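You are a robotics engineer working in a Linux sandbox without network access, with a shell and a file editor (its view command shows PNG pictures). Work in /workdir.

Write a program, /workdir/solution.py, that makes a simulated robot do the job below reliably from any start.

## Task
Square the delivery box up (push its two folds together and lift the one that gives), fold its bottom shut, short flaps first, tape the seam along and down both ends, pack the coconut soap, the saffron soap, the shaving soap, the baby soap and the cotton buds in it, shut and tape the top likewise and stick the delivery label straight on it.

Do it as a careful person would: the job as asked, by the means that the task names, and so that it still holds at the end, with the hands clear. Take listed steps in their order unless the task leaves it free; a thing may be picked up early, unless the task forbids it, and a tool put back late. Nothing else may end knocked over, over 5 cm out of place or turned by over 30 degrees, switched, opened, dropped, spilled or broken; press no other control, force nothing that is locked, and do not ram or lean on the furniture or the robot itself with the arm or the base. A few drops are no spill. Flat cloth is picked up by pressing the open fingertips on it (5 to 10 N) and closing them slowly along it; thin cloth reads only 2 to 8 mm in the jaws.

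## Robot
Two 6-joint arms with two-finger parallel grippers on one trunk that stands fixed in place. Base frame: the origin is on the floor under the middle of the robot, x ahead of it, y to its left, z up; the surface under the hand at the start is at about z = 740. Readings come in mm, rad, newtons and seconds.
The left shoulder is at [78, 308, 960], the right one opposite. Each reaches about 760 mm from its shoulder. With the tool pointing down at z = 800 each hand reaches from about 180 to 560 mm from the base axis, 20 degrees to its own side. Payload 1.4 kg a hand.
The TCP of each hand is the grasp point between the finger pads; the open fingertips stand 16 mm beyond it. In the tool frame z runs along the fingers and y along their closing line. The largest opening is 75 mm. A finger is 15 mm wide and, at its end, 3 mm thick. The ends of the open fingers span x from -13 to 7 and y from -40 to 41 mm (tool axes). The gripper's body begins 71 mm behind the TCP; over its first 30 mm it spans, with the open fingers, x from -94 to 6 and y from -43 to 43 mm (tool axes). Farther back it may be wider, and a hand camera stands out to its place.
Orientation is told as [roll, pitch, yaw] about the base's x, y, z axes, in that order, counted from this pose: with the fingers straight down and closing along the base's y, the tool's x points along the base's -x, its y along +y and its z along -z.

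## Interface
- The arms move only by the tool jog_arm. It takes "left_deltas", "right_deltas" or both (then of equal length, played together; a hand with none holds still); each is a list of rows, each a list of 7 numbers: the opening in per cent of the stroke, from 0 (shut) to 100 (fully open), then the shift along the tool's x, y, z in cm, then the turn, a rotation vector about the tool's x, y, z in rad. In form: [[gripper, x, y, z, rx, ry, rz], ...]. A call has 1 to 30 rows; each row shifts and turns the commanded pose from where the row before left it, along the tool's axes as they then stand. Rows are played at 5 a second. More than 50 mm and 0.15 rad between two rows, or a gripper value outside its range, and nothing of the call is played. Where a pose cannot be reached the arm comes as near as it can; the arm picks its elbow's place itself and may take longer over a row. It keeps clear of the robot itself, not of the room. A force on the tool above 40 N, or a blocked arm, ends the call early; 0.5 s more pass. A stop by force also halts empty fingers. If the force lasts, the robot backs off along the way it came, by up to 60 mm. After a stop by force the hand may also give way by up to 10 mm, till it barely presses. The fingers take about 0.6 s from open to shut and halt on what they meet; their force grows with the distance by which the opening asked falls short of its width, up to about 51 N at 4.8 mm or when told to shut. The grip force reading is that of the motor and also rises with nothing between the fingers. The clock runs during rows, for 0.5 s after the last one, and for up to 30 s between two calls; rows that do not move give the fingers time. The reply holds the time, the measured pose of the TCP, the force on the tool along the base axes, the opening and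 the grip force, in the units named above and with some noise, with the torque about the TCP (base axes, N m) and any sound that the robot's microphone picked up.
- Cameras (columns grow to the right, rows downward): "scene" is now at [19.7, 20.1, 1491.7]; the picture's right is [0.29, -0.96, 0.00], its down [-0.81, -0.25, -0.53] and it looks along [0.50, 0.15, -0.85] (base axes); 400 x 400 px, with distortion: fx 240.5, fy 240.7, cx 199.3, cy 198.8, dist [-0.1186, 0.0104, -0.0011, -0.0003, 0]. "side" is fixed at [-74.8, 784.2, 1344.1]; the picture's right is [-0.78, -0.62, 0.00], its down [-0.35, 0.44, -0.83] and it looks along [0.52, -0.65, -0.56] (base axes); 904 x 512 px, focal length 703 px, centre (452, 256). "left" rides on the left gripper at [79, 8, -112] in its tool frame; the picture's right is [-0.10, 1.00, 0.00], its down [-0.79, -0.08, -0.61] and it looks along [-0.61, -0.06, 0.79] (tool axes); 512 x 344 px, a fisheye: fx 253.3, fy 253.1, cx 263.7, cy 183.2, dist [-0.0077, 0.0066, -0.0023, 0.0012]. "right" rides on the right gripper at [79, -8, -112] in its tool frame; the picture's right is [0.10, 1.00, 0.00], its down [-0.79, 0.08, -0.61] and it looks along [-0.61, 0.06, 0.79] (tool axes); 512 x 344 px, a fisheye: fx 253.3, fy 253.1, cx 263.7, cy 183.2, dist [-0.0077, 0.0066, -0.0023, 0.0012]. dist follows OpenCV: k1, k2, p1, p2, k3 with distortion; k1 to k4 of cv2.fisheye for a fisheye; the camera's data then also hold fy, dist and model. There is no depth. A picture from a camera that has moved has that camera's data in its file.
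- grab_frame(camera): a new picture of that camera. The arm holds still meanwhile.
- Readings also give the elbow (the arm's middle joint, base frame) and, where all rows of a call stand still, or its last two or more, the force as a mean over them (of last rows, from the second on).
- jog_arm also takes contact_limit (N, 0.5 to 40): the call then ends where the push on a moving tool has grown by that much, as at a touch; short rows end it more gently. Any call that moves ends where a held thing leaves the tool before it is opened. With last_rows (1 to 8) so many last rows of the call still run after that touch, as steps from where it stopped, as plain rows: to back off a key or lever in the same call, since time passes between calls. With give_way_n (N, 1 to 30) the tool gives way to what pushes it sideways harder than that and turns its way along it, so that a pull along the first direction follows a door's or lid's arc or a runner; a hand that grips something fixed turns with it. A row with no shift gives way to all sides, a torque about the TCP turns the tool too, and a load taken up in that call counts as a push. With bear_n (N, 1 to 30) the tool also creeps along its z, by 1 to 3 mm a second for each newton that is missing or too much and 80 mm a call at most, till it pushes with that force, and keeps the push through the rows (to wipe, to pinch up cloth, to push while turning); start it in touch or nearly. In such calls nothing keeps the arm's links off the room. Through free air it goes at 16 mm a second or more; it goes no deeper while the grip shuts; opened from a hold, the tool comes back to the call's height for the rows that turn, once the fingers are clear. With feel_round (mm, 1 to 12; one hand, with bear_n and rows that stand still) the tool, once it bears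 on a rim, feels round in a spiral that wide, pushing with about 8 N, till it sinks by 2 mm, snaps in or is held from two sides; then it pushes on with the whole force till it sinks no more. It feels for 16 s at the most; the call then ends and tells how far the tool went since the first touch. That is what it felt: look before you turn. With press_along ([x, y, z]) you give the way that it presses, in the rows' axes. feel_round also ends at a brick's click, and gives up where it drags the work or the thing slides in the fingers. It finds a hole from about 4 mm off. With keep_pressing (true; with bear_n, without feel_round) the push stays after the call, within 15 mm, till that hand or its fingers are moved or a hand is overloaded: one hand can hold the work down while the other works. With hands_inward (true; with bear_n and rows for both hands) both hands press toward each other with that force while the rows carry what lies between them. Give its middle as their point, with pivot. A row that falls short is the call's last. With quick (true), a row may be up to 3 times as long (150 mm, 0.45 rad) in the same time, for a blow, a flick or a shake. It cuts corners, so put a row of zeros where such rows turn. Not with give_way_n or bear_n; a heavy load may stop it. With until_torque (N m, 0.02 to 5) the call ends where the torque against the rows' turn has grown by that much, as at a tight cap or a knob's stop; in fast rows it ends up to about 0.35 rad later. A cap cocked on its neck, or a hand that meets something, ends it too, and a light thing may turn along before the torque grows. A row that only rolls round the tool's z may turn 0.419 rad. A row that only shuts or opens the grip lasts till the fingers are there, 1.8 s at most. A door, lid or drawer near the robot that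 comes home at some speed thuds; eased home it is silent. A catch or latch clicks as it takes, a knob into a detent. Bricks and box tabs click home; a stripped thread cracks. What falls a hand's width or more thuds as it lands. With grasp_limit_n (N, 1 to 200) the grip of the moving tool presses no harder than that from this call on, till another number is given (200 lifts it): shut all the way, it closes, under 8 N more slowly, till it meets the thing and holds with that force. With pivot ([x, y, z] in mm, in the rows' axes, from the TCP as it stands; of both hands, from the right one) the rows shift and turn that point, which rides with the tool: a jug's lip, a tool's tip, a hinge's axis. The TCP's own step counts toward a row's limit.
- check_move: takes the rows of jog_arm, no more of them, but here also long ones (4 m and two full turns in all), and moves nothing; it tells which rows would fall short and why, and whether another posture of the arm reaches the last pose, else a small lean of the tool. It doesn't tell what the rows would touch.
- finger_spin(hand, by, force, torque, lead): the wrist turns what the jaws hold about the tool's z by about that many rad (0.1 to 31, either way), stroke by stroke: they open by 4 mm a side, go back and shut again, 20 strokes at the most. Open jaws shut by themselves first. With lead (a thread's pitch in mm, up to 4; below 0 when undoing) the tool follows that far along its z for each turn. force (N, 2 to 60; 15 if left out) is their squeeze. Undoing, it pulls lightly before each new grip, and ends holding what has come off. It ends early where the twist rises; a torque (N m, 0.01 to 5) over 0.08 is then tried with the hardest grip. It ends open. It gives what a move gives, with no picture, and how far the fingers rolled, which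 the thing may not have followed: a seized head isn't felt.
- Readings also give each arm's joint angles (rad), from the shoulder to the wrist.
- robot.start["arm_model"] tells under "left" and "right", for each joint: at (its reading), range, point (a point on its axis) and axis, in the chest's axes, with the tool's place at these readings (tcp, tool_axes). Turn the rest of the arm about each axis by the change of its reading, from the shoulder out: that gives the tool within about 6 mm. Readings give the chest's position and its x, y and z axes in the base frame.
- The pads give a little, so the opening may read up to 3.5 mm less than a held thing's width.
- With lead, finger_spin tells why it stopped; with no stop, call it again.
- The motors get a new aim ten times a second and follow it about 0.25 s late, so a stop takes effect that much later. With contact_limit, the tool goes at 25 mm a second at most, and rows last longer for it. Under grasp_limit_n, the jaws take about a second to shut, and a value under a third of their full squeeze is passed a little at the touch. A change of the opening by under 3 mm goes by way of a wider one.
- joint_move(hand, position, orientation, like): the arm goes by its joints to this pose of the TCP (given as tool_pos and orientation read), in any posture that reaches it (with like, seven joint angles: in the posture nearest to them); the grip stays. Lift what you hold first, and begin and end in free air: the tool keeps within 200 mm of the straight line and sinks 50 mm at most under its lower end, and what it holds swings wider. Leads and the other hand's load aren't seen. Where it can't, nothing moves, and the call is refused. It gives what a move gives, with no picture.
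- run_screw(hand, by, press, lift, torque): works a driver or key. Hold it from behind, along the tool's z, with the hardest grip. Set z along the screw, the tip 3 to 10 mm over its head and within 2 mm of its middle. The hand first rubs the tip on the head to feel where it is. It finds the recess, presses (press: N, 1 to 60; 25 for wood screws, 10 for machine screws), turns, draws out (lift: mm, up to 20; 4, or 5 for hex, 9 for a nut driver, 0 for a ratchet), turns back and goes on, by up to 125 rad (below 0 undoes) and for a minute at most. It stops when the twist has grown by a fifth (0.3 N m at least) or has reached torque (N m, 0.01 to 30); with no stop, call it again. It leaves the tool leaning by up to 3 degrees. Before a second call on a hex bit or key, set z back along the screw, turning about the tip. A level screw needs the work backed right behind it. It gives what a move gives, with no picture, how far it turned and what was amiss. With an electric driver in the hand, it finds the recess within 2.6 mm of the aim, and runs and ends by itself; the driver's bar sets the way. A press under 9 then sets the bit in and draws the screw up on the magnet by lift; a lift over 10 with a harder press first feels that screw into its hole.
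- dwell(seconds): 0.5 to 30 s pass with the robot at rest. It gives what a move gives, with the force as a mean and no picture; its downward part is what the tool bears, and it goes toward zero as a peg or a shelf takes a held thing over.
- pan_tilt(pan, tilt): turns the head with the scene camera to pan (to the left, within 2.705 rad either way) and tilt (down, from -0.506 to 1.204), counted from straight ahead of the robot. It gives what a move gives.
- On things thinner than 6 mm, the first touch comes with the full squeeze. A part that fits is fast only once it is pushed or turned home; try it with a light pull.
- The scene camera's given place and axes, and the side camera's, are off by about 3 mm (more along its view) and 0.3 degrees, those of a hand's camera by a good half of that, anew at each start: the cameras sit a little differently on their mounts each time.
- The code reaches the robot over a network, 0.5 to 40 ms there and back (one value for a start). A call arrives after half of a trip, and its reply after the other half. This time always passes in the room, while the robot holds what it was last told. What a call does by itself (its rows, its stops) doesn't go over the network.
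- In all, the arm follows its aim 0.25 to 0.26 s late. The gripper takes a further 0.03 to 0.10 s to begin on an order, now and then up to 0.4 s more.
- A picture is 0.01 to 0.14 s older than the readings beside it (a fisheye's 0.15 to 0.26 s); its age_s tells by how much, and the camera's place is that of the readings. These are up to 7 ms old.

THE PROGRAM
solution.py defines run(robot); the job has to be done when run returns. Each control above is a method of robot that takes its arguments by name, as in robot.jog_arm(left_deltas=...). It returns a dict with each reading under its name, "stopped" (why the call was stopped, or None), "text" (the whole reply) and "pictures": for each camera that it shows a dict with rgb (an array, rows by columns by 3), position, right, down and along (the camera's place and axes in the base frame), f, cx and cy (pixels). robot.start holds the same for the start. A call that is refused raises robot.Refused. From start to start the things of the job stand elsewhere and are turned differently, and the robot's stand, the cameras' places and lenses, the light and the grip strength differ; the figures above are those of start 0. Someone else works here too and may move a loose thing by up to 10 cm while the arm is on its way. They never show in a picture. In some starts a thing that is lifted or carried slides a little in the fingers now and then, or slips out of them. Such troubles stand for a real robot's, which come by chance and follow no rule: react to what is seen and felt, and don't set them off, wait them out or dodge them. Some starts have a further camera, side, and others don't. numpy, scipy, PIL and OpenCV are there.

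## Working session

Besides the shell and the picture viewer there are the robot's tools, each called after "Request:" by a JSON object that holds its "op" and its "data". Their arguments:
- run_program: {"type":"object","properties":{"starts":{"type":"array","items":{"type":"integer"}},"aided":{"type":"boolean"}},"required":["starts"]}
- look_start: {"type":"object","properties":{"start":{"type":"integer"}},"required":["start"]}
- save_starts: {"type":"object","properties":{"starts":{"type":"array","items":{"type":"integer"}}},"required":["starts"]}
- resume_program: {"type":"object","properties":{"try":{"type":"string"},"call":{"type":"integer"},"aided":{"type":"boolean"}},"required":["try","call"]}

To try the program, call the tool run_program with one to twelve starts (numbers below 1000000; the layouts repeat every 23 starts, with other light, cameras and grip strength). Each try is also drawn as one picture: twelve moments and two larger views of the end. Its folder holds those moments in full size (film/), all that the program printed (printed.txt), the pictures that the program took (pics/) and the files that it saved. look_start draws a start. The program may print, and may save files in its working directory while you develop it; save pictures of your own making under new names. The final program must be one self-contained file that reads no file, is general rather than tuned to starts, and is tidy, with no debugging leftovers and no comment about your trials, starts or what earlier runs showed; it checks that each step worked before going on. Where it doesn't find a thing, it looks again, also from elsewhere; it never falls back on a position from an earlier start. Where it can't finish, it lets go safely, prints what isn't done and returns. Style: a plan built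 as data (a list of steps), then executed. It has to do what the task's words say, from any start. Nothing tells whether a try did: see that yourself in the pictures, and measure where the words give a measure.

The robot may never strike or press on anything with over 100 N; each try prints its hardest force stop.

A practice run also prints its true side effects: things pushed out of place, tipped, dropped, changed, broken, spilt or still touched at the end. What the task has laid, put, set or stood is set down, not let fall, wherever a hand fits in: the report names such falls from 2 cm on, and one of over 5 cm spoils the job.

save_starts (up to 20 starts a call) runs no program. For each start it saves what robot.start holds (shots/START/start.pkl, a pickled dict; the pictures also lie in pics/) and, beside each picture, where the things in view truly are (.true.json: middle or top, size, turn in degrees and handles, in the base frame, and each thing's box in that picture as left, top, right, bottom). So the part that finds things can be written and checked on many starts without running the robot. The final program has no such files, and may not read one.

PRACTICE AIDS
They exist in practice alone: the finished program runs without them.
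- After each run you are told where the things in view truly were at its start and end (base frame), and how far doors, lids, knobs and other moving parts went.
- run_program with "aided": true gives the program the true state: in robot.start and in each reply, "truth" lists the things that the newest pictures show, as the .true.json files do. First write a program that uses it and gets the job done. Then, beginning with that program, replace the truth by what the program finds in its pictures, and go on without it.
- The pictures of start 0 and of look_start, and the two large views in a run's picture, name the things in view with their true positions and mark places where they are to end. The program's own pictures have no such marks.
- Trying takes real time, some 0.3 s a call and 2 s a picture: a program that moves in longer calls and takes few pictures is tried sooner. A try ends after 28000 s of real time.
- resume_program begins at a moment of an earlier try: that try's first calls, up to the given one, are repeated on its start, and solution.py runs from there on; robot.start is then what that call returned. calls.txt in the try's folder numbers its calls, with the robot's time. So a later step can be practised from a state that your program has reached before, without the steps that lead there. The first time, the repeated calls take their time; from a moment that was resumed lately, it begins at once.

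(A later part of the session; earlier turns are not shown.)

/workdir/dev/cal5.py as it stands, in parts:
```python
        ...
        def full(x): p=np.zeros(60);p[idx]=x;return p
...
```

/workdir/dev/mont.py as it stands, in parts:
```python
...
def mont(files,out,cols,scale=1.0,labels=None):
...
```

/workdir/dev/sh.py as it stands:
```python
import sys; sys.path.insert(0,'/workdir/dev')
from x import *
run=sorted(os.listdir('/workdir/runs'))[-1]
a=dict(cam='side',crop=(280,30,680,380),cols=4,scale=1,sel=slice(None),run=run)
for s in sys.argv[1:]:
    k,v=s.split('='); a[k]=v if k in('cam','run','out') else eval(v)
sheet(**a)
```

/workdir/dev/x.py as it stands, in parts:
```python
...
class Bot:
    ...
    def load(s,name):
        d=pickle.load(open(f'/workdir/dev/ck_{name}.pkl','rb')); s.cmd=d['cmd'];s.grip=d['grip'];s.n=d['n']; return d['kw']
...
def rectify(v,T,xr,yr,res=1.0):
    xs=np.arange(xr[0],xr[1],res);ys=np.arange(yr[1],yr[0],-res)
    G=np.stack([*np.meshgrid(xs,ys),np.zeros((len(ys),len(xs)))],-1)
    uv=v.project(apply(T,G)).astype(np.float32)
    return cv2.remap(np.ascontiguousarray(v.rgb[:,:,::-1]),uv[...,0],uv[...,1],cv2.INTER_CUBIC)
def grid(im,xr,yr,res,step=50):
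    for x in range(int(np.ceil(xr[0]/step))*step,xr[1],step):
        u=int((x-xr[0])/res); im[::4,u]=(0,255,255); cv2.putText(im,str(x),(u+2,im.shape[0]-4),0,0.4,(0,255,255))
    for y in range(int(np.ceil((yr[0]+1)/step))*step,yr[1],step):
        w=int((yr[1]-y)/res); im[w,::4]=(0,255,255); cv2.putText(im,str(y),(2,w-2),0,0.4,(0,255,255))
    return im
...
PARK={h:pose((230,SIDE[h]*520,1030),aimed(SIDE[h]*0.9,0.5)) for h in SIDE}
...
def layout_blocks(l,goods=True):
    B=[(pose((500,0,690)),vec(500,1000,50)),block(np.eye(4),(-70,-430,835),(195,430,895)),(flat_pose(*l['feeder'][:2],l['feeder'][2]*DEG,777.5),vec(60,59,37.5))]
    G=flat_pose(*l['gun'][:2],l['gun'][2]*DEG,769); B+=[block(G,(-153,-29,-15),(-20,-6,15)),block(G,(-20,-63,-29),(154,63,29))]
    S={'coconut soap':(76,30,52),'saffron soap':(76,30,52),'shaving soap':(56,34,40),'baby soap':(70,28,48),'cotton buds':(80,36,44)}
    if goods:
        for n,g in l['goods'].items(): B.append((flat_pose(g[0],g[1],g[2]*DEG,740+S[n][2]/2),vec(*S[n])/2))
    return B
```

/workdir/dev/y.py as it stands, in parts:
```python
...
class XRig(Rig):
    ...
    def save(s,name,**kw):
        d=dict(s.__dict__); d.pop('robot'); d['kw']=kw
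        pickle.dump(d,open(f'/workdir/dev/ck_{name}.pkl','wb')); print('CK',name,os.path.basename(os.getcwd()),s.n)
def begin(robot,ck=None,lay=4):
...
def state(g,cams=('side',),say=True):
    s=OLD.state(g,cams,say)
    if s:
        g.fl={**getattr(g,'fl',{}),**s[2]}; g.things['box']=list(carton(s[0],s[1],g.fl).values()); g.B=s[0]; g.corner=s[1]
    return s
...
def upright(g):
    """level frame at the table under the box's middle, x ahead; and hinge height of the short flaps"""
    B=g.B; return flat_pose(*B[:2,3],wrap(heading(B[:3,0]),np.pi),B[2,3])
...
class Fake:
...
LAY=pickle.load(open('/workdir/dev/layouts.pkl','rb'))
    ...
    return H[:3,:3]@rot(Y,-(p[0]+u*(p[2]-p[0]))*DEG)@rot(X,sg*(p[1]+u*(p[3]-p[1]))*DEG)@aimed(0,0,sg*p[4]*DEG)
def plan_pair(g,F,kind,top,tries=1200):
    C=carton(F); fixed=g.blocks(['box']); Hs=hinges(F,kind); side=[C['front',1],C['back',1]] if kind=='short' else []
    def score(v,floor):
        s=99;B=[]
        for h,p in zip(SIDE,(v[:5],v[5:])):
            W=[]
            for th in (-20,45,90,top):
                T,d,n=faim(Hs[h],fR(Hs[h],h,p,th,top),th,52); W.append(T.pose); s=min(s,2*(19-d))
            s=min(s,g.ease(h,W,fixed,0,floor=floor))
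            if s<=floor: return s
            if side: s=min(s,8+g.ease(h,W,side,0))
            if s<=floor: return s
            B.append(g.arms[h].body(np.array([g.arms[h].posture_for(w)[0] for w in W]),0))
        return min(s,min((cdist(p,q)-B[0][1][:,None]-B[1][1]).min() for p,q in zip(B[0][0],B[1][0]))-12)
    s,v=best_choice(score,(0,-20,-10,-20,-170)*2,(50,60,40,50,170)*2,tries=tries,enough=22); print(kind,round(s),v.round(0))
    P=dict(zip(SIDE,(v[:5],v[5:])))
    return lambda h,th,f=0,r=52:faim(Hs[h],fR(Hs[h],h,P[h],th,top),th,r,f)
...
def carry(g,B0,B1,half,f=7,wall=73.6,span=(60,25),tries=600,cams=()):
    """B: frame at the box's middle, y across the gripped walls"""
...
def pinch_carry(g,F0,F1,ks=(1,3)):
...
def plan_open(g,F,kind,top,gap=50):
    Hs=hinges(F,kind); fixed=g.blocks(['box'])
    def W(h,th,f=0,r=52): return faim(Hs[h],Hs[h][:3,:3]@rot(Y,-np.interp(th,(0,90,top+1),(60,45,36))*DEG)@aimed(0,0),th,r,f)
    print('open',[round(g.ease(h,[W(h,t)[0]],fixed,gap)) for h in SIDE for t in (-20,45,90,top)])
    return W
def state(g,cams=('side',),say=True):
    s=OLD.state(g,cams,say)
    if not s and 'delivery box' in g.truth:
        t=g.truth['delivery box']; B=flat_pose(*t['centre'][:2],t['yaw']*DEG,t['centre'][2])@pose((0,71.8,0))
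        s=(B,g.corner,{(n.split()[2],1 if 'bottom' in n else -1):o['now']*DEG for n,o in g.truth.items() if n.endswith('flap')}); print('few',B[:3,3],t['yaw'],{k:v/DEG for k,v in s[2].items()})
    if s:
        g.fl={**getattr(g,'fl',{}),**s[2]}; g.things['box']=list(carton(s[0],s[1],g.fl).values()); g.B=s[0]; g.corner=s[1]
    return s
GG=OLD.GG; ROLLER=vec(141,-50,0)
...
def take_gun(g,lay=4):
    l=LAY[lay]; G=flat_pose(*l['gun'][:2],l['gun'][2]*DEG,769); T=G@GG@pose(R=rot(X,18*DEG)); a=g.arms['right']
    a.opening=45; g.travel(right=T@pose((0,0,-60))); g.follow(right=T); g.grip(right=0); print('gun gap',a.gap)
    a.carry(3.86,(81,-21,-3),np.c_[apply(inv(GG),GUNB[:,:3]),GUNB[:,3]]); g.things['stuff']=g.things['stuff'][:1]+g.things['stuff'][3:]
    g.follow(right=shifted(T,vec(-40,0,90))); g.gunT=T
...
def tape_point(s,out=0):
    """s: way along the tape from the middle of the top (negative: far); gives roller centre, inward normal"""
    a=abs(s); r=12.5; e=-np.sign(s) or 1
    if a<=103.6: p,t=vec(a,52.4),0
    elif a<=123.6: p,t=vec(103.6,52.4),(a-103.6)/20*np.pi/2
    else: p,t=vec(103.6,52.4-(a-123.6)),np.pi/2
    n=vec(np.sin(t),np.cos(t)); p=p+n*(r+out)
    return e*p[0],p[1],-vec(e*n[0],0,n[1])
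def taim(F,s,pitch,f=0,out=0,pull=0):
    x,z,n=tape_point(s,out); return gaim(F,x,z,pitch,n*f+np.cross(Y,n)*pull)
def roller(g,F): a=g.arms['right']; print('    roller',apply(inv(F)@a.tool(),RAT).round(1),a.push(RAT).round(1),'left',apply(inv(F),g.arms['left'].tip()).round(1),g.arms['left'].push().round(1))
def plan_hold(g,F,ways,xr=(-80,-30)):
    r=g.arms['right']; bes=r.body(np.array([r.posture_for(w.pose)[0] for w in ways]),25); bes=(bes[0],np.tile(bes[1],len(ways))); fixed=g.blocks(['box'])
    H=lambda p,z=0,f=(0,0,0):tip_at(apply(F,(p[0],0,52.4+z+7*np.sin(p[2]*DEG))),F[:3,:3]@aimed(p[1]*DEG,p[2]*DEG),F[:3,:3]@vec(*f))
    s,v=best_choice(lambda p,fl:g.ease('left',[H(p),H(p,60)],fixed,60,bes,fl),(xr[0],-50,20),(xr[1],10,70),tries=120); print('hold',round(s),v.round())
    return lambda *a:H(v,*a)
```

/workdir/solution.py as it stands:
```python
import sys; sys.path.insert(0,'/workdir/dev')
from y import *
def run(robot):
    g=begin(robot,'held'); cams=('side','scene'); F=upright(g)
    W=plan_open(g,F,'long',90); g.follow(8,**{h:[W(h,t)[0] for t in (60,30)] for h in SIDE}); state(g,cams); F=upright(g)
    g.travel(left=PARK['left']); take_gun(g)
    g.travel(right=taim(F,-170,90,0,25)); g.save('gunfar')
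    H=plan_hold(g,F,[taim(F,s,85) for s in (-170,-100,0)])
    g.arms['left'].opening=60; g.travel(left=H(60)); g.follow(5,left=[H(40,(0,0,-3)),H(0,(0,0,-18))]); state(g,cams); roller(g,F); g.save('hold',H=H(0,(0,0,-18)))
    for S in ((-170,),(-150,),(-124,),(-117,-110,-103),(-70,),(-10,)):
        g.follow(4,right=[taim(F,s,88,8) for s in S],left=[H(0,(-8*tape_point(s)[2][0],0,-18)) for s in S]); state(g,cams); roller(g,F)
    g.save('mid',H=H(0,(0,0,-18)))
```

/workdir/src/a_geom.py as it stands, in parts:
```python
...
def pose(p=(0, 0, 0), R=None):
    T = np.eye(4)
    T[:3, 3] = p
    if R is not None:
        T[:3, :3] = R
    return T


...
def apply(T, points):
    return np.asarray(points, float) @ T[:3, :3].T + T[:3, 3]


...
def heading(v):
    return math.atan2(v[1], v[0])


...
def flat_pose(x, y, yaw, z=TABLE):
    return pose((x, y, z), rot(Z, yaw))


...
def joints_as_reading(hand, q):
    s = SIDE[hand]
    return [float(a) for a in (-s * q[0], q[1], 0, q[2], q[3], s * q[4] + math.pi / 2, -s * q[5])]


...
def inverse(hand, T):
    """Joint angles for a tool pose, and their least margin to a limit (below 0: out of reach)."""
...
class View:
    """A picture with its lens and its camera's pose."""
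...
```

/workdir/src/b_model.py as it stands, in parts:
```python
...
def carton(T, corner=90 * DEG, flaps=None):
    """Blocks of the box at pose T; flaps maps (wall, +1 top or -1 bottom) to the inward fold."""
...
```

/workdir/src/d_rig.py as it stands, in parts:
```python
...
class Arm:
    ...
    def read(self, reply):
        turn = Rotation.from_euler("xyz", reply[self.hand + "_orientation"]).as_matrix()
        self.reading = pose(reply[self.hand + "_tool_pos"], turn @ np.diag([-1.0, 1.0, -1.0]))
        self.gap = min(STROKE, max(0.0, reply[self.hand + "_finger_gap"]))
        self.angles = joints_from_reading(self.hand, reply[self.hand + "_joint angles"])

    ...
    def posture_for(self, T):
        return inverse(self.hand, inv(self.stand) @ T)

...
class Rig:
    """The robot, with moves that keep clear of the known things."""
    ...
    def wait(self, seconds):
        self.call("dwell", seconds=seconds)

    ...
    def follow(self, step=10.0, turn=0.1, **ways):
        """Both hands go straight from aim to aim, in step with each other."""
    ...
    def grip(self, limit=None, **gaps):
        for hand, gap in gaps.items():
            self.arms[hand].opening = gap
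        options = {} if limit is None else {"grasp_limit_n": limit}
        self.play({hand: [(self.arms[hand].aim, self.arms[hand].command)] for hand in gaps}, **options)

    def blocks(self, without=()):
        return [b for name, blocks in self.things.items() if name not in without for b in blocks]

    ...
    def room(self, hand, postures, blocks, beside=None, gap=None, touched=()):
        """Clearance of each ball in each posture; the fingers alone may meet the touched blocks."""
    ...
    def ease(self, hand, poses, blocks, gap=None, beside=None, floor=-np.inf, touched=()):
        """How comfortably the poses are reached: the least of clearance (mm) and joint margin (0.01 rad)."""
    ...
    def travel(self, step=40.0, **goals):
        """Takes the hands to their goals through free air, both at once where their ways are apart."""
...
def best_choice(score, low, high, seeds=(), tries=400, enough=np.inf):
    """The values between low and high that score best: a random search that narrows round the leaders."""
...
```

Request:
{"op": "resume_program", "data": {"try": "032_start4", "call": 133, "aided": true}}

```text
start 4: the program crashed; ended at 222 s after 4 calls; force stops 0; side effects: none; picture: runs/033_start4/film.png
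truly, at the start (base frame, mm): delivery box middle [410.0, 200.0, 742.0], turned -90.0 degrees; coconut soap middle [316.0, 441.0, 766.0], turned 145.0 degrees; delivery box inside top [365.0, 200.0, 813.0], turned -90.0 degrees; saffron soap middle [543.0, 493.0, 766.0], turned 148.0 degrees; shaving soap middle [514.0, 339.0, 760.0], turned 90.0 degrees; baby soap middle [582.0, 207.0, 764.0], turned 98.0 degrees; cotton buds middle [578.0, 395.0, 762.0], turned -89.0 degrees; delivery label middle [313.0, -135.0, 815.0], turned -90.0 degrees; delivery box back bottom flap middle [324.0, 60.0, 751.0], turned to 0.0 degrees (shut 90.0, open 0.0); label feeder middle [351.0, -135.0, 777.0], turned -90.0 degrees; delivery box back wall middle [410.0, 60.0, 751.0], turned to 178.0 degrees (shut 90.0, open 0.0); delivery box front bottom flap middle [324.0, 200.0, 742.0], turned to 0.0 degrees (shut 90.0, open 0.0); delivery box left bottom flap middle [328.0, 230.0, 748.0], turned to 0.0 degrees (shut 90.0, open 0.0); delivery box back top flap middle [496.0, 60.0, 751.0], turned to 0.0 degrees (shut 90.0, open 0.0); delivery box left wall middle [410.0, 230.0, 748.0], turned to 2.0 degrees (shut 90.0, open 0.0); display hook middle [352.0, 542.0, 751.0], turned -87.0 degrees
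truly, at the end (base frame, mm): delivery box middle [407.0, 152.0, 861.0], turned -180.0 degrees; coconut soap middle [316.0, 441.0, 766.0], turned 145.0 degrees; delivery box inside top [407.0, 80.0, 906.0], turned -180.0 degrees; saffron soap middle [543.0, 493.0, 766.0], turned 148.0 degrees; shaving soap middle [514.0, 339.0, 760.0], turned 90.0 degrees; baby soap middle [582.0, 207.0, 764.0], turned 98.0 degrees; cotton buds middle [578.0, 395.0, 762.0], turned -89.0 degrees; delivery label middle [313.0, -135.0, 815.0], turned -90.0 degrees; delivery box back bottom flap middle [406.0, 34.0, 937.0], turned to 45.8 degrees (shut 90.0, open 0.0); delivery box back wall middle [406.0, 8.0, 861.0], turned to 90.6 degrees (shut 90.0, open 0.0); delivery box right bottom flap middle [341.0, 79.0, 910.0], turned to 86.8 degrees (shut 90.0, open 0.0); delivery box left bottom flap middle [473.0, 80.0, 910.0], turned to 87.3 degrees (shut 90.0, open 0.0); delivery box front bottom flap middle [407.0, 126.0, 937.0], turned to 45.8 degrees (shut 90.0, open 0.0); delivery box right wall middle [305.0, 79.0, 861.0], turned to 89.4 degrees (shut 90.0, open 0.0); delivery box left wall middle [509.0, 80.0, 861.0], turned to 89.4 degrees (shut 90.0, open 0.0); delivery box back top flap middle [406.0, 8.0, 775.0], turned to 0.4 degrees (shut 90.0, open 0.0)
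truly, parts that move: delivery box back bottom flap turns from 90 (shut) to 0 (open) degrees: 0 at the start, -0.8 to 90.3 on the way, 45.8 at the end; delivery box back wall turns from 90 (shut) to 0 (open) degrees: 178 at the start, 90.6 to 178 on the way, 90.6 at the end; delivery box front bottom flap turns from 90 (shut) to 0 (open) degrees: 0 at the start, -1.4 to 90.3 on the way, 45.8 at the end; delivery box left bottom flap turns from 90 (shut) to 0 (open) degrees: 0 at the start, 0 to 90 on the way, 87.3 at the end; delivery box back top flap turns from 90 (shut) to 0 (open) degrees: 0 at the start, 0 to 0.8 on the way, 0.4 at the end; delivery box left wall turns from 90 (shut) to 0 (open) degrees: 2 at the start, 2 to 89.4 on the way, 89.4 at the end; delivery box right bottom flap turns from 90 (shut) to 0 (open) degrees: 85.5 at the start, 85.5 to 90 on the way, 86.8 at the end; delivery box right wall turns from 90 (shut) to 0 (open) degrees: 88.7 at the start, 88.3 to 89.4 on the way, 89.4 at the end
open [33, 61, 71, 71, 60, 76, 72, 72]
136 box [407.  80. 861.] x [-1. -0.  0.] z [ 0. -0.  1.] c 89.4 bb=46 fb=46 lb=87 rb=87 ft=1
Traceback (most recent call last):
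  File "solution.py", line 6, in run
    g.travel(left=PARK['left']); take_gun(g)
                                 ~~~~~~~~^^^
  File "/workdir/dev/y.py", line 259, in take_gun
    a.opening=45; g.travel(right=T@pose((0,0,-60))); g.follow(right=T); g.grip(right=0); print('gun gap',a.gap)
                  ~~~~~~~~^^^^^^^^^^^^^^^^^^^^^^^^^
  File "/workdir/src/d_rig.py", line 265, in travel
    paths[hand] = self._paced(arm, self.route(hand, posture, other.body(standing[other.hand])), step)
                                   ~~~~~~~~~~^^^^^^^^^^^^^^^^^^^^^^^^^^^^^^^^^^^^^^^^^^^^^^^^^
  File "/workdir/src/d_rig.py", line 228, in route
    raise Trouble(f"no free way for the {hand} arm")
d_rig.Trouble: no free way for the right arm
```

```bash
cd /workdir; python3 dev/sh.py cam=scene cols=4 scale=2 'crop=(120,110,300,290)' 'sel=slice(0,8)';python3 dev/sh.py cam=side cols=4 scale=.9 'crop=(250,0,650,350)' 'sel=slice(0,8)' out=view/b.jpg
```

```text
Traceback (most recent call last):
  File "/workdir/dev/sh.py", line 7, in <module>
    sheet(**a)
    ~~~~~^^^^^
  File "/workdir/dev/x.py", line 130, in sheet
    mont(ims,'/workdir/'+out,cols,scale,[os.path.basename(f)[:-4] for f in F])
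    ~~~~^^^^^^^^^^^^^^^^^^^^^^^^^^^^^^^^^^^^^^^^^^^^^^^^^^^^^^^^^^^^^^^^^^^^^^
  File "/workdir/dev/mont.py", line 5, in mont
    h=max(i.shape[0] for i in ims);w=max(i.shape[1] for i in ims)
ValueError: max() iterable argument is empty
```

View /workdir/view/b.jpg

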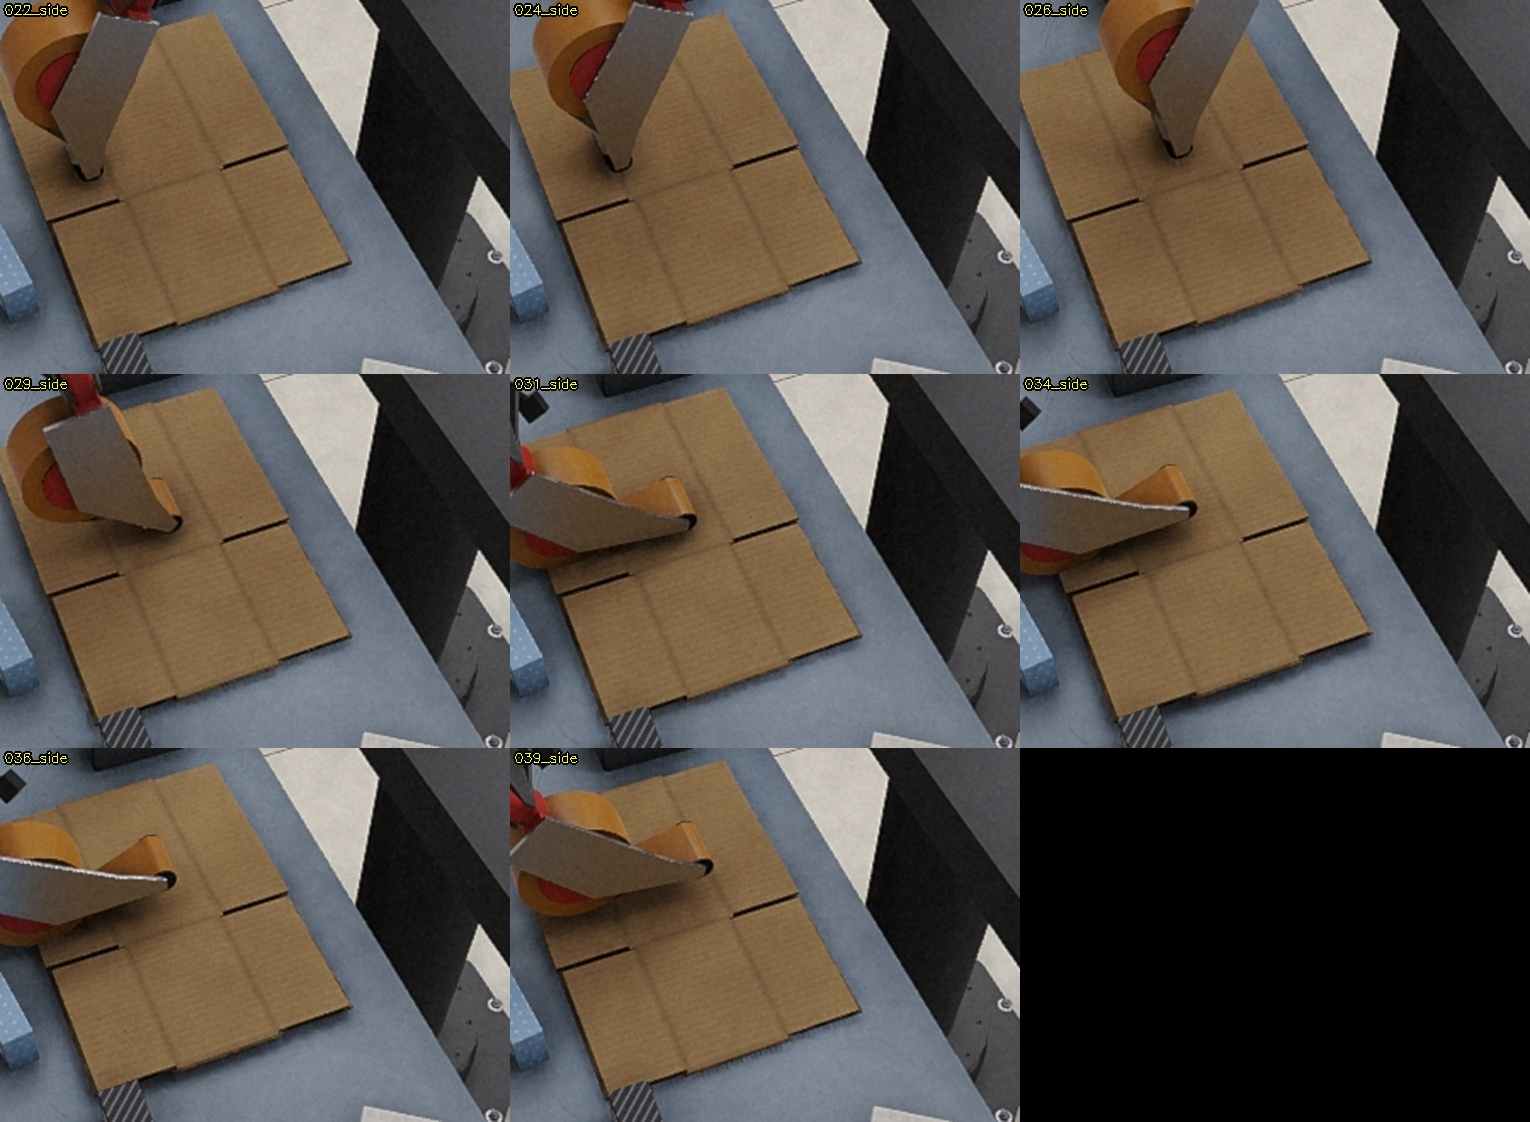

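```bash
cd /workdir; cat >> dev/y.py <<'E'
class Dry:
    """kinematic stand-in: goes where it is told"""
    def __init__(s,ck):
        d=pickle.load(open(f'/workdir/dev/ck_{ck}.pkl','rb')); s.T={h:a.command for h,a in d['arms'].items()}; s.gap={h:a.opening for h,a in d['arms'].items()}; s.t=0; s.start=s.reply(); XRig.save=lambda *a,**k:None
    def reply(s):
        r=dict(t=s.t,stopped=None,text='t:')
        for h,T in s.T.items():
            r[h+'_tool_pos']=T[:3,3]; r[h+'_orientation']=Rotation.from_matrix(T[:3,:3]@np.diag([-1.,1,-1])).as_euler('xyz'); r[h+'_finger_gap']=s.gap[h]; r[h+'_finger_force']=0; r[h+'_joint angles']=joints_as_reading(h,inverse(h,T)[0])
        return r
    def jog_arm(s,**k):
        for h in SIDE:
            for row in k.get(h+'_deltas',[]): s.T[h]=s.T[h]@pose(vec(*row[1:4])*10,rot(row[4:],1)); s.gap[h]=row[0]*.75
        return s.reply()
    def dwell(s,seconds): return s.reply()
    def grab_frame(s,camera): return dict(stopped=None,text='t:',pictures={camera:Fake.start['pictures']['scene']})
E
cat > dev/dry.py <<'E'
import sys,re; sys.path.insert(0,'/workdir/dev'); sys.path.insert(0,'/workdir')
import y,solution
solution.run(y.Dry(re.search(r"begin\(robot,'(\w+)'",open('/workdir/solution.py').read()).group(1)))
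E
python3 - <<'E'
import sys; sys.path.insert(0,'dev')
from y import *
g=begin(Dry('held'),'held'); l=LAY[4]; print(l['gun'],l['feeder'])
G=flat_pose(*l['gun'][:2],l['gun'][2]*DEG,769); T=G@GG@pose(R=rot(X,18*DEG))
for P in (T,T@pose((0,0,-60))):
    q,m=g.arms['right'].posture_for(P); print(P,q,m)
    for n,b in g.things.items(): print(n,[round(g.room('right',q[None],[k]).min()) for k in b])
E
```

```text
(np.int64(608), np.int64(-82), -76) (np.float64(351.0), np.float64(-135.0), -90.0)
[[  0.24  -0.92   0.3  579.41]
 [ -0.97  -0.23   0.07 -39.66]
 [  0.    -0.31  -0.95 764.  ]
 [  0.     0.     0.     1.  ]] [ 0.55  1.36  0.55  0.94 -0.09 -1.27] 0.030614332740733517
table [1]
trunk [34, 189]
stuff [98, 5, 21, 401, 407, 266, 126, 305, 78]
box [103, 51, 108, 142, 106, 180, -12, -8, -2, -13, -9, -13]
[[  0.24  -0.92   0.3  561.42]
 [ -0.97  -0.23   0.07 -44.14]
 [  0.    -0.31  -0.95 821.06]
 [  0.     0.     0.     1.  ]] [ 0.56  1.15  0.75  0.95 -0.09 -1.26] 0.13516896353991
table [58]
trunk [46, 187]
stuff [98, 29, 21, 408, 424, 286, 159, 324, 97]
box [103, 37, 131, 161, 93, 178, -10, -6, 37, -16, -9, 36]
```

```bash
cd /workdir; cat > solution.py <<'E'
import sys; sys.path.insert(0,'/workdir/dev')
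from y import *
def run(robot):
    g=begin(robot,'short'); cams=('side','scene'); F=flat_pose(405,140,0,861)
    pinch_carry(g,flat_pose(*g.B[:2,3],heading(g.B[:3,0])%np.pi,861),F); g.B=F; state(g,cams); F=upright(g)
    g.grip(left=50,right=50)
    W=plan_open(g,F,'long',90)
    g.travel(**{h:W(h,-22)[0] for h in SIDE})
    g.follow(6,**{h:[W(h,t,f)[0] for t,f in ((0,0),(15,6),(30,8),(45,9),(60,9),(75,9),(90,10))] for h in SIDE}); g.wait(20)
    g.follow(8,**{h:[W(h,t)[0] for t in (60,30)] for h in SIDE}); state(g,cams); F=upright(g)
    g.travel(left=PARK['left']); take_gun(g)
    g.travel(right=taim(F,-170,90,0,25)); g.save('gunfar')
    H=plan_hold(g,F,[taim(F,s,85) for s in (-170,-100,0)])
    g.arms['left'].opening=60; g.travel(left=H(60)); g.follow(5,left=[H(40,(0,0,-3)),H(0,(0,0,-18))]); state(g,cams); roller(g,F); g.save('hold',H=H(0,(0,0,-18)))
    for S in ((-170,),(-150,),(-124,),(-117,-110,-103),(-70,),(-10,)):
        g.follow(4,right=[taim(F,s,88,8) for s in S],left=[H(0,(-8*tape_point(s)[2][0],0,-18)) for s in S]); state(g,cams); roller(g,F)
    g.save('mid',H=H(0,(0,0,-18)))
E
time python3 dev/dry.py 2>&1 | tail -20
```

```text
pinch 75 right 1 [ 25.   -56.06]
open [2, 37, 55, 55, 68, 72, 59, 59]
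gun gap 0.0
Traceback (most recent call last):
  File "/workdir/dev/dry.py", line 3, in <module>
    solution.run(y.Dry(re.search(r"begin\(robot,'(\w+)'",open('/workdir/solution.py').read()).group(1)))
    ~~~~~~~~~~~~^^^^^^^^^^^^^^^^^^^^^^^^^^^^^^^^^^^^^^^^^^^^^^^^^^^^^^^^^^^^^^^^^^^^^^^^^^^^^^^^^^^^^^^^
  File "/workdir/solution.py", line 12, in run
    g.travel(right=taim(F,-170,90,0,25)); g.save('gunfar')
    ~~~~~~~~^^^^^^^^^^^^^^^^^^^^^^^^^^^^
  File "/workdir/src/d_rig.py", line 264, in travel
    raise Trouble(f"the {hand} hand cannot reach its goal")
d_rig.Trouble: the right hand cannot reach its goal
real	0m3.520s
user	0m2.827s
sys	0m0.277s
```

```bash
cd /workdir; python3 - <<'E'
import sys; sys.path.insert(0,'dev')
from y import *
print(LAY[0])
for k in range(23):
    l=LAY[k]; G=flat_pose(*l['gun'][:2],l['gun'][2]*DEG,769)@GG; p=G[:2,3]
    print(k,'box',np.round(l['box']),'feed',np.round(l['feeder']),'gun',np.round(l['gun']),'grasp',p.round(),'dR',round(np.hypot(p[0]-60,p[1]+300)),'dL',round(np.hypot(p[0]-60,p[1]-300)))
ims=[]
for k in range(23):
    v=View(pickle.load(open(f'shots/{k}/start.pkl','rb'))['pictures']['scene'])
    im=np.full((240,320,3),255,np.uint8); P=lambda p:(int(200-p[1]/3),int(290-p[0]/3))
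    l=LAY[k]; B=layout_blocks(l)[2:]+[(flat_pose(*l['box'][:2],l['box'][2]*DEG),vec(170,122,5))]
    for T,h in B: cv2.polylines(im,[np.array([P(apply(T,h*(a,b,0))) for a,b in((1,1),(1,-1),(-1,-1),(-1,1))])],True,(0,0,0))
    for s in (1,-1): cv2.circle(im,P((60,300*s)),177,(0,0,255))
    cv2.line(im,P((186,443)),P((186,-443)),(255,0,0)); ims.append(im)
mont(ims,'view/a.jpg',5,1)
E
```

```text
{'box': (np.float64(359.2148147326475), np.float64(104.79601962873038), -89.0), 'gun': (np.int64(616), np.int64(-100), -70), 'feeder': (np.float64(397.97685142672566), np.float64(-124.67381912530496), -88.0), 'goods': {'coconut soap': (277.0, 392.0, -56.0), 'saffron soap': (357.0, 453.0, -81.0), 'shaving soap': (365.0, 361.0, 25.0), 'baby soap': (513.0, 462.0, 101.0), 'cotton buds': (598.0, 399.0, 103.0)}}
0 box [359. 105. -89.] feed [ 398. -125.  -88.] gun [ 616 -100  -70] grasp [583. -61.] dR 575 dL 636
1 box [ 427.   80. -103.] feed [ 460. -203.  -84.] gun [ 662 -122  -66] grasp [626. -85.] dR 606 dL 685
2 box [360. -20. -90.] feed [ 301. -285.  -90.] gun [ 540 -186  -74] grasp [ 510. -145.] dR 476 dL 633
3 box [478.  87. -72.] feed [ 427. -172.  -75.] gun [ 644 -130  -72] grasp [613. -90.] dR 591 dL 676
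4 box [410. 130. -90.] feed [ 351. -135.  -90.] gun [608 -82 -76] grasp [579. -40.] dR 581 dL 621
5 box [303.  94. -93.] feed [ 257. -144.  -89.] gun [498 -22 -90] grasp [480.  26.] dR 532 dL 502
6 box [470.  20. -86.] feed [ 576. -214.  -96.] gun [ 804 -198  -62] grasp [ 766. -164.] dR 719 dL 845
7 box [ 358.  -39. -106.] feed [ 342. -307.  -72.] gun [ 628 -226  -70] grasp [ 595. -187.] dR 547 dL 723
8 box [460. -70. -90.] feed [ 401. -335.  -90.] gun [ 666 -276  -72] grasp [ 635. -236.] dR 578 dL 786
9 box [327.  -5. -78.] feed [ 347. -322. -114.] gun [ 574 -278  -60] grasp [ 535. -245.] dR 478 dL 723
10 box [401.  17. -91.] feed [ 346. -264. -101.] gun [ 624 -144  -68] grasp [ 590. -106.] dR 564 dL 668
11 box [410. -20. -90.] feed [ 351. -285.  -90.] gun [ 606 -222  -74] grasp [ 576. -181.] dR 530 dL 705
12 box [410.  80. -90.] feed [ 351. -185.  -90.] gun [ 614 -140  -72] grasp [ 583. -100.] dR 560 dL 658
13 box [476.  59. -84.] feed [ 537. -254. -115.] gun [ 750 -170  -66] grasp [ 714. -133.] dR 675 dL 785
14 box [426.  39. -92.] feed [ 416. -221.  -72.] gun [ 654 -180  -72] grasp [ 623. -140.] dR 585 dL 714
15 box [510. 130. -90.] feed [ 451. -135.  -90.] gun [702 -82 -72] grasp [671. -42.] dR 663 dL 700
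16 box [545.  25. -63.] feed [ 508. -244.  -80.] gun [ 762 -190  -76] grasp [ 733. -148.] dR 690 dL 809
17 box [410.  80. -90.] feed [ 351. -185.  -90.] gun [ 610 -128  -68] grasp [576. -90.] dR 557 dL 647
18 box [500. 109. -80.] feed [ 438. -203.  -95.] gun [ 658 -126  -72] grasp [627. -86.] dR 606 dL 685
19 box [533. 104. -73.] feed [ 463. -180. -102.] gun [730 -94 -72] grasp [699. -54.] dR 684 dL 730
20 box [438.  -9. -90.] feed [ 493. -291.  -77.] gun [ 680 -224  -72] grasp [ 649. -184.] dR 600 dL 762
21 box [ 395.   95. -112.] feed [ 373. -191.  -99.] gun [ 600 -130  -70] grasp [567. -91.] dR 549 dL 640
22 box [505.  27. -90.] feed [ 421. -208.  -89.] gun [ 716 -174  -72] grasp [ 685. -134.] dR 646 dL 760
```

View /workdir/view/a.jpg

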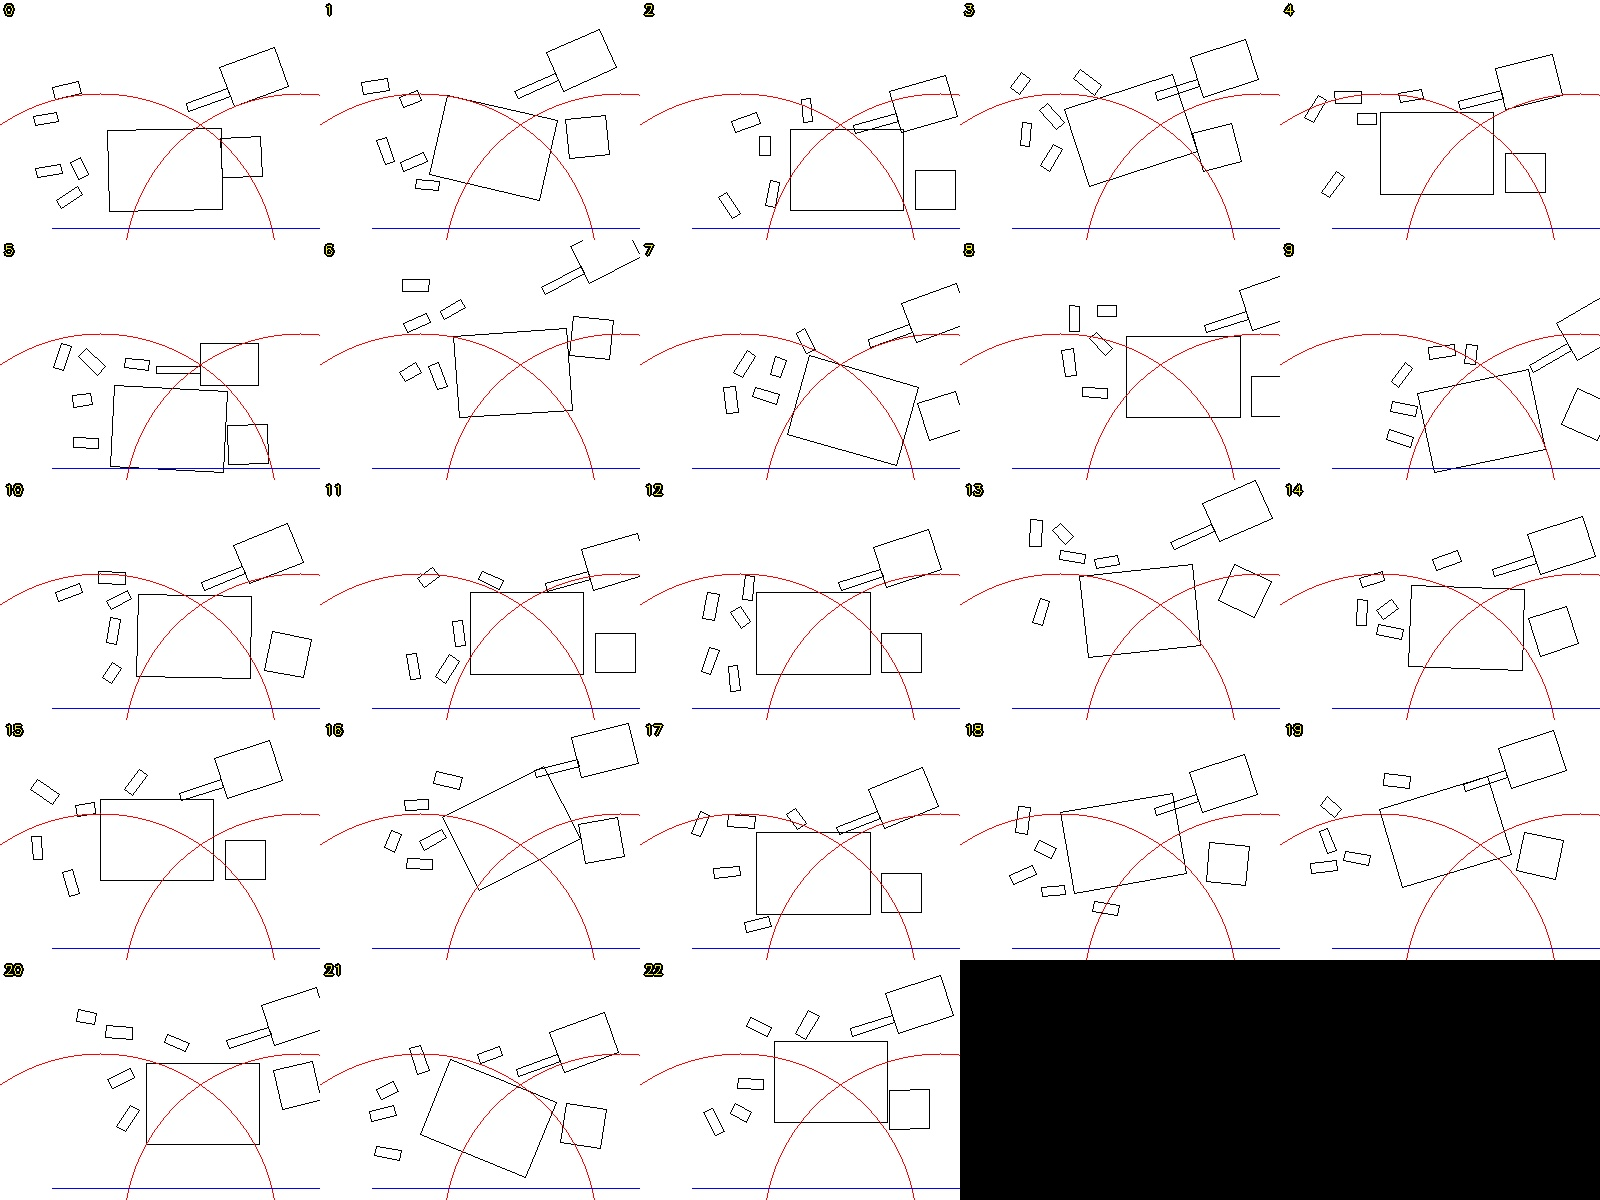

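```bash
cd /workdir; python3 - <<'E'
import sys; sys.path.insert(0,'dev')
from y import *
g=Rig(Fake); g.arms['right'].carry(3.86,(81,-21,-3),None); fixed=g.blocks()
for zc in (861,794):
  for psi in (0,-20,-40,-60):
    print('zc',zc,'psi',psi)
    for xc in (340,400,460,520):
        row=[]
        for yc in (-70,0,70,140,210):
            F=flat_pose(xc,yc,psi*DEG,zc)
            far=max(g.ease('right',[taim(F,-175,p,0,15),taim(F,-120,p)],fixed,25) for p in (85,95))
            near=g.ease('right',[taim(F,170,40,0,5),taim(F,120,40),taim(F,170,60,0,15)],fixed,25)
            row.append('%4d/%4d'%(far,near))
        print('  ',xc,*row)
E
```

```text
zc 861 psi 0
   340   12/  -3   28/  -3   42/ -21   54/  -6   30/  -3
   400   10/  -1   24/   5   37/  25   23/  38  -12/  43
   460    9/   3   21/  14    2/  33  -24/  49  -58/  56
   520  -20/  17  -31/  28  -50/  46  -75/  52 -106/  60
zc 861 psi -20
   340   39/ -29   58/ -28   75/ -31   75/ -34   71/ -17
   400   38/  12   54/  30   69/  13   70/  13   52/  17
   460   37/  17   51/  39   65/  51   41/  58    8/  47
   520   36/  27   32/  48   15/  53   -8/  63  -39/  68
zc 861 psi -40
   340   62/ -33   74/ -34   76/ -35   78/ -17   77/ -17
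   400   70/  24   78/  13   79/  13   77/  14   73/   9
   460   69/  49   77/  56   75/  51   72/  45   66/  20
   520   69/  51   71/  58   69/  71   54/  62   21/   8
zc 861 psi -60
   340   42/  -4   45/   5   56/   3   73/  -5   79/ -73
   400   62/  40   65/  35   73/  29   78/  -8   78/ -76
   460   77/  63   77/  65   79/  47   77/ -17   74/ -84
   520   78/  67   77/  65   76/  31   73/ -32   68/ -97
zc 794 psi 0
   340   12/ -69   28/ -28   42/ -28   54/ -28   53/ -28
   400   10/ -29   24/ -11   37/   0   44/   3    6/   3
   460    9/ -14   21/  -6   20/   3   -7/   9  -42/   9
   520   -4/  -4  -16/   1  -35/  10  -61/  22  -93/  35
zc 794 psi -20
   340   39/ -29   52/ -28   60/ -31   67/ -34   67/ -28
   400   38/ -25   54/ -25   67/ -25   66/ -25   60/ -25
   460   37/  -5   51/   6   62/   9   58/   9   29/   9
   520   36/   0   49/  11   36/  24   12/  34  -19/  34
zc 794 psi -40
   340   42/ -33   43/ -34   46/ -35   51/ -28   59/ -28
   400   51/ -28   51/ -28   54/ -28   60/ -28   68/ -28
   460   62/  11   63/  11   66/  11   68/  11   63/  11
   520   68/  19   67/  33   65/  41   61/  41   43/  22
zc 794 psi -60
   340   27/ -28   29/ -28   41/ -28   45/ -28   52/ -63
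   400   42/  -6   42/  -6   45/  -6   50/  -6   58/ -66
   460   47/  39   48/  41   52/  41   58/  -5   67/ -74
   520   57/  41   58/  42   62/  42   69/ -20   64/ -87
```

```bash
cd /workdir; python3 - <<'E'
s=open('solution.py').read()
s=s.replace("flat_pose(405,140,0,861)","flat_pose(420,150,-25*DEG,861)").replace("g.grip(left=50,right=50)","g.grip(left=0,right=0)").replace("plan_open","plan_pair")
open('solution.py','w').write(s)
E
time python3 dev/dry.py 2>&1 | tail -20
```

```text
pinch -5 left 3 [25.    9.91]
Traceback (most recent call last):
  File "/workdir/dev/dry.py", line 3, in <module>
    solution.run(y.Dry(re.search(r"begin\(robot,'(\w+)'",open('/workdir/solution.py').read()).group(1)))
    ~~~~~~~~~~~~^^^^^^^^^^^^^^^^^^^^^^^^^^^^^^^^^^^^^^^^^^^^^^^^^^^^^^^^^^^^^^^^^^^^^^^^^^^^^^^^^^^^^^^^
  File "/workdir/solution.py", line 5, in run
    pinch_carry(g,flat_pose(*g.B[:2,3],heading(g.B[:3,0])%np.pi,861),F); g.B=F; state(g,cams); F=upright(g)
    ~~~~~~~~~~~^^^^^^^^^^^^^^^^^^^^^^^^^^^^^^^^^^^^^^^^^^^^^^^^^^^^^^^^
  File "/workdir/dev/y.py", line 238, in pinch_carry
    g.arms[h].opening=50; g.travel(**{h:shifted(F0@G,Z*35)}); g.follow(**{h:F0@G}); g.grip(**{h:0})
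                          ~~~~~~~~^^^^^^^^^^^^^^^^^^^^^^^^^^
  File "/workdir/src/d_rig.py", line 264, in travel
    raise Trouble(f"the {hand} hand cannot reach its goal")
d_rig.Trouble: the left hand cannot reach its goal
real	0m1.274s
user	0m1.346s
sys	0m0.087s
```

```bash
cd /workdir; sed -i 's/-25\*DEG/155*DEG/' solution.py; time python3 dev/dry.py 2>&1 | tail -20
```

```text
pinch 69 left 3 [-14.78 -52.36]
long 22 [  30.   21.   32.   26.  -85.   47.   15.   29.   15. -108.]
Traceback (most recent call last):
  File "/workdir/dev/dry.py", line 3, in <module>
    solution.run(y.Dry(re.search(r"begin\(robot,'(\w+)'",open('/workdir/solution.py').read()).group(1)))
    ~~~~~~~~~~~~^^^^^^^^^^^^^^^^^^^^^^^^^^^^^^^^^^^^^^^^^^^^^^^^^^^^^^^^^^^^^^^^^^^^^^^^^^^^^^^^^^^^^^^^
  File "/workdir/solution.py", line 11, in run
    g.travel(left=PARK['left']); take_gun(g)
                                 ~~~~~~~~^^^
  File "/workdir/dev/y.py", line 259, in take_gun
    a.opening=45; g.travel(right=T@pose((0,0,-60))); g.follow(right=T); g.grip(right=0); print('gun gap',a.gap)
                  ~~~~~~~~^^^^^^^^^^^^^^^^^^^^^^^^^
  File "/workdir/src/d_rig.py", line 265, in travel
    paths[hand] = self._paced(arm, self.route(hand, posture, other.body(standing[other.hand])), step)
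                                   ~~~~~~~~~~^^^^^^^^^^^^^^^^^^^^^^^^^^^^^^^^^^^^^^^^^^^^^^^^^
  File "/workdir/src/d_rig.py", line 228, in route
    raise Trouble(f"no free way for the {hand} arm")
d_rig.Trouble: no free way for the right arm
real	0m11.009s
user	0m9.953s
sys	0m0.278s
```

```bash
cd /workdir; python3 - <<'E'
import sys; sys.path.insert(0,'dev')
from y import *
ims=[];lab=[]
for k in (0,1,2,3,5,6,7,9,13,16,18,21):
    P=pickle.load(open(f'shots/{k}/start.pkl','rb'))['pictures']; v=View(P['scene'])
    im=grid(rectify(v,flat_pose(0,0,-np.pi/2),(-600,750),(150,950),2.6),(-600,750),(150,950),2.6,200); ims.append(im); lab.append(str(k))
mont(ims,'view/a.jpg',3,1,lab)
E
```

```text
(no output)
```

View /workdir/view/a.jpg

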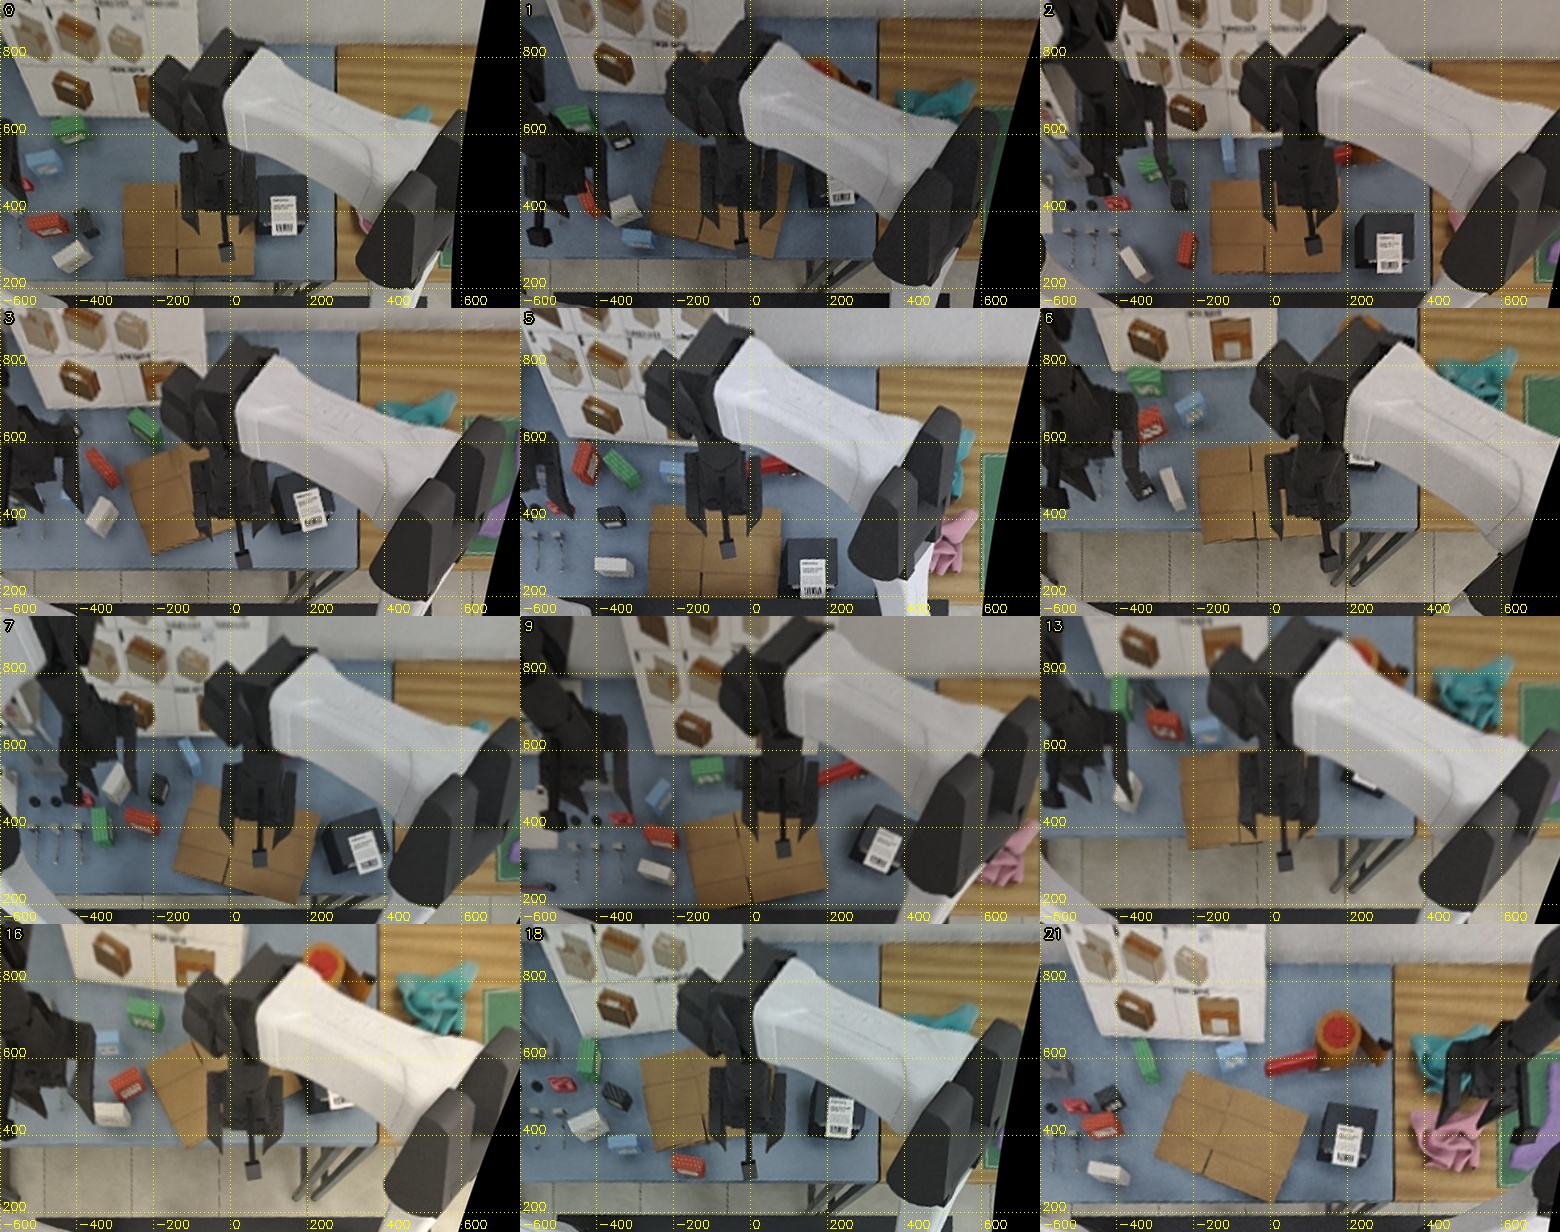

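```bash
cd /workdir; python3 - <<'E'
import sys; sys.path.insert(0,'dev')
from y import *
g=begin(Dry('held'),'held'); l=LAY[4]
G=flat_pose(*l['gun'][:2],l['gun'][2]*DEG,769); T=G@GG@pose(R=rot(X,18*DEG)); fixed=g.blocks(['box'])
def score(p,fl):
    F=flat_pose(p[0],p[1],p[2]*DEG,861); C=list(carton(F,np.pi/2,{('front',1):.9,('back',1):.9,('left',1):1.5,('right',1):1.5}).values())
    return min(g.ease('right',[T,T@pose((0,0,-60))],C,45),g.ease('right',[taim(F,-175,88,0,25),taim(F,-120,88),taim(F,170,40,0,5),taim(F,170,60,0,15)],fixed,25))
print(best_choice(score,(370,0,-60),(450,200,10),tries=400))
E
```

```text
(np.float64(3.0614332740733516), array([418.53, 145.9 , -21.95]))
```

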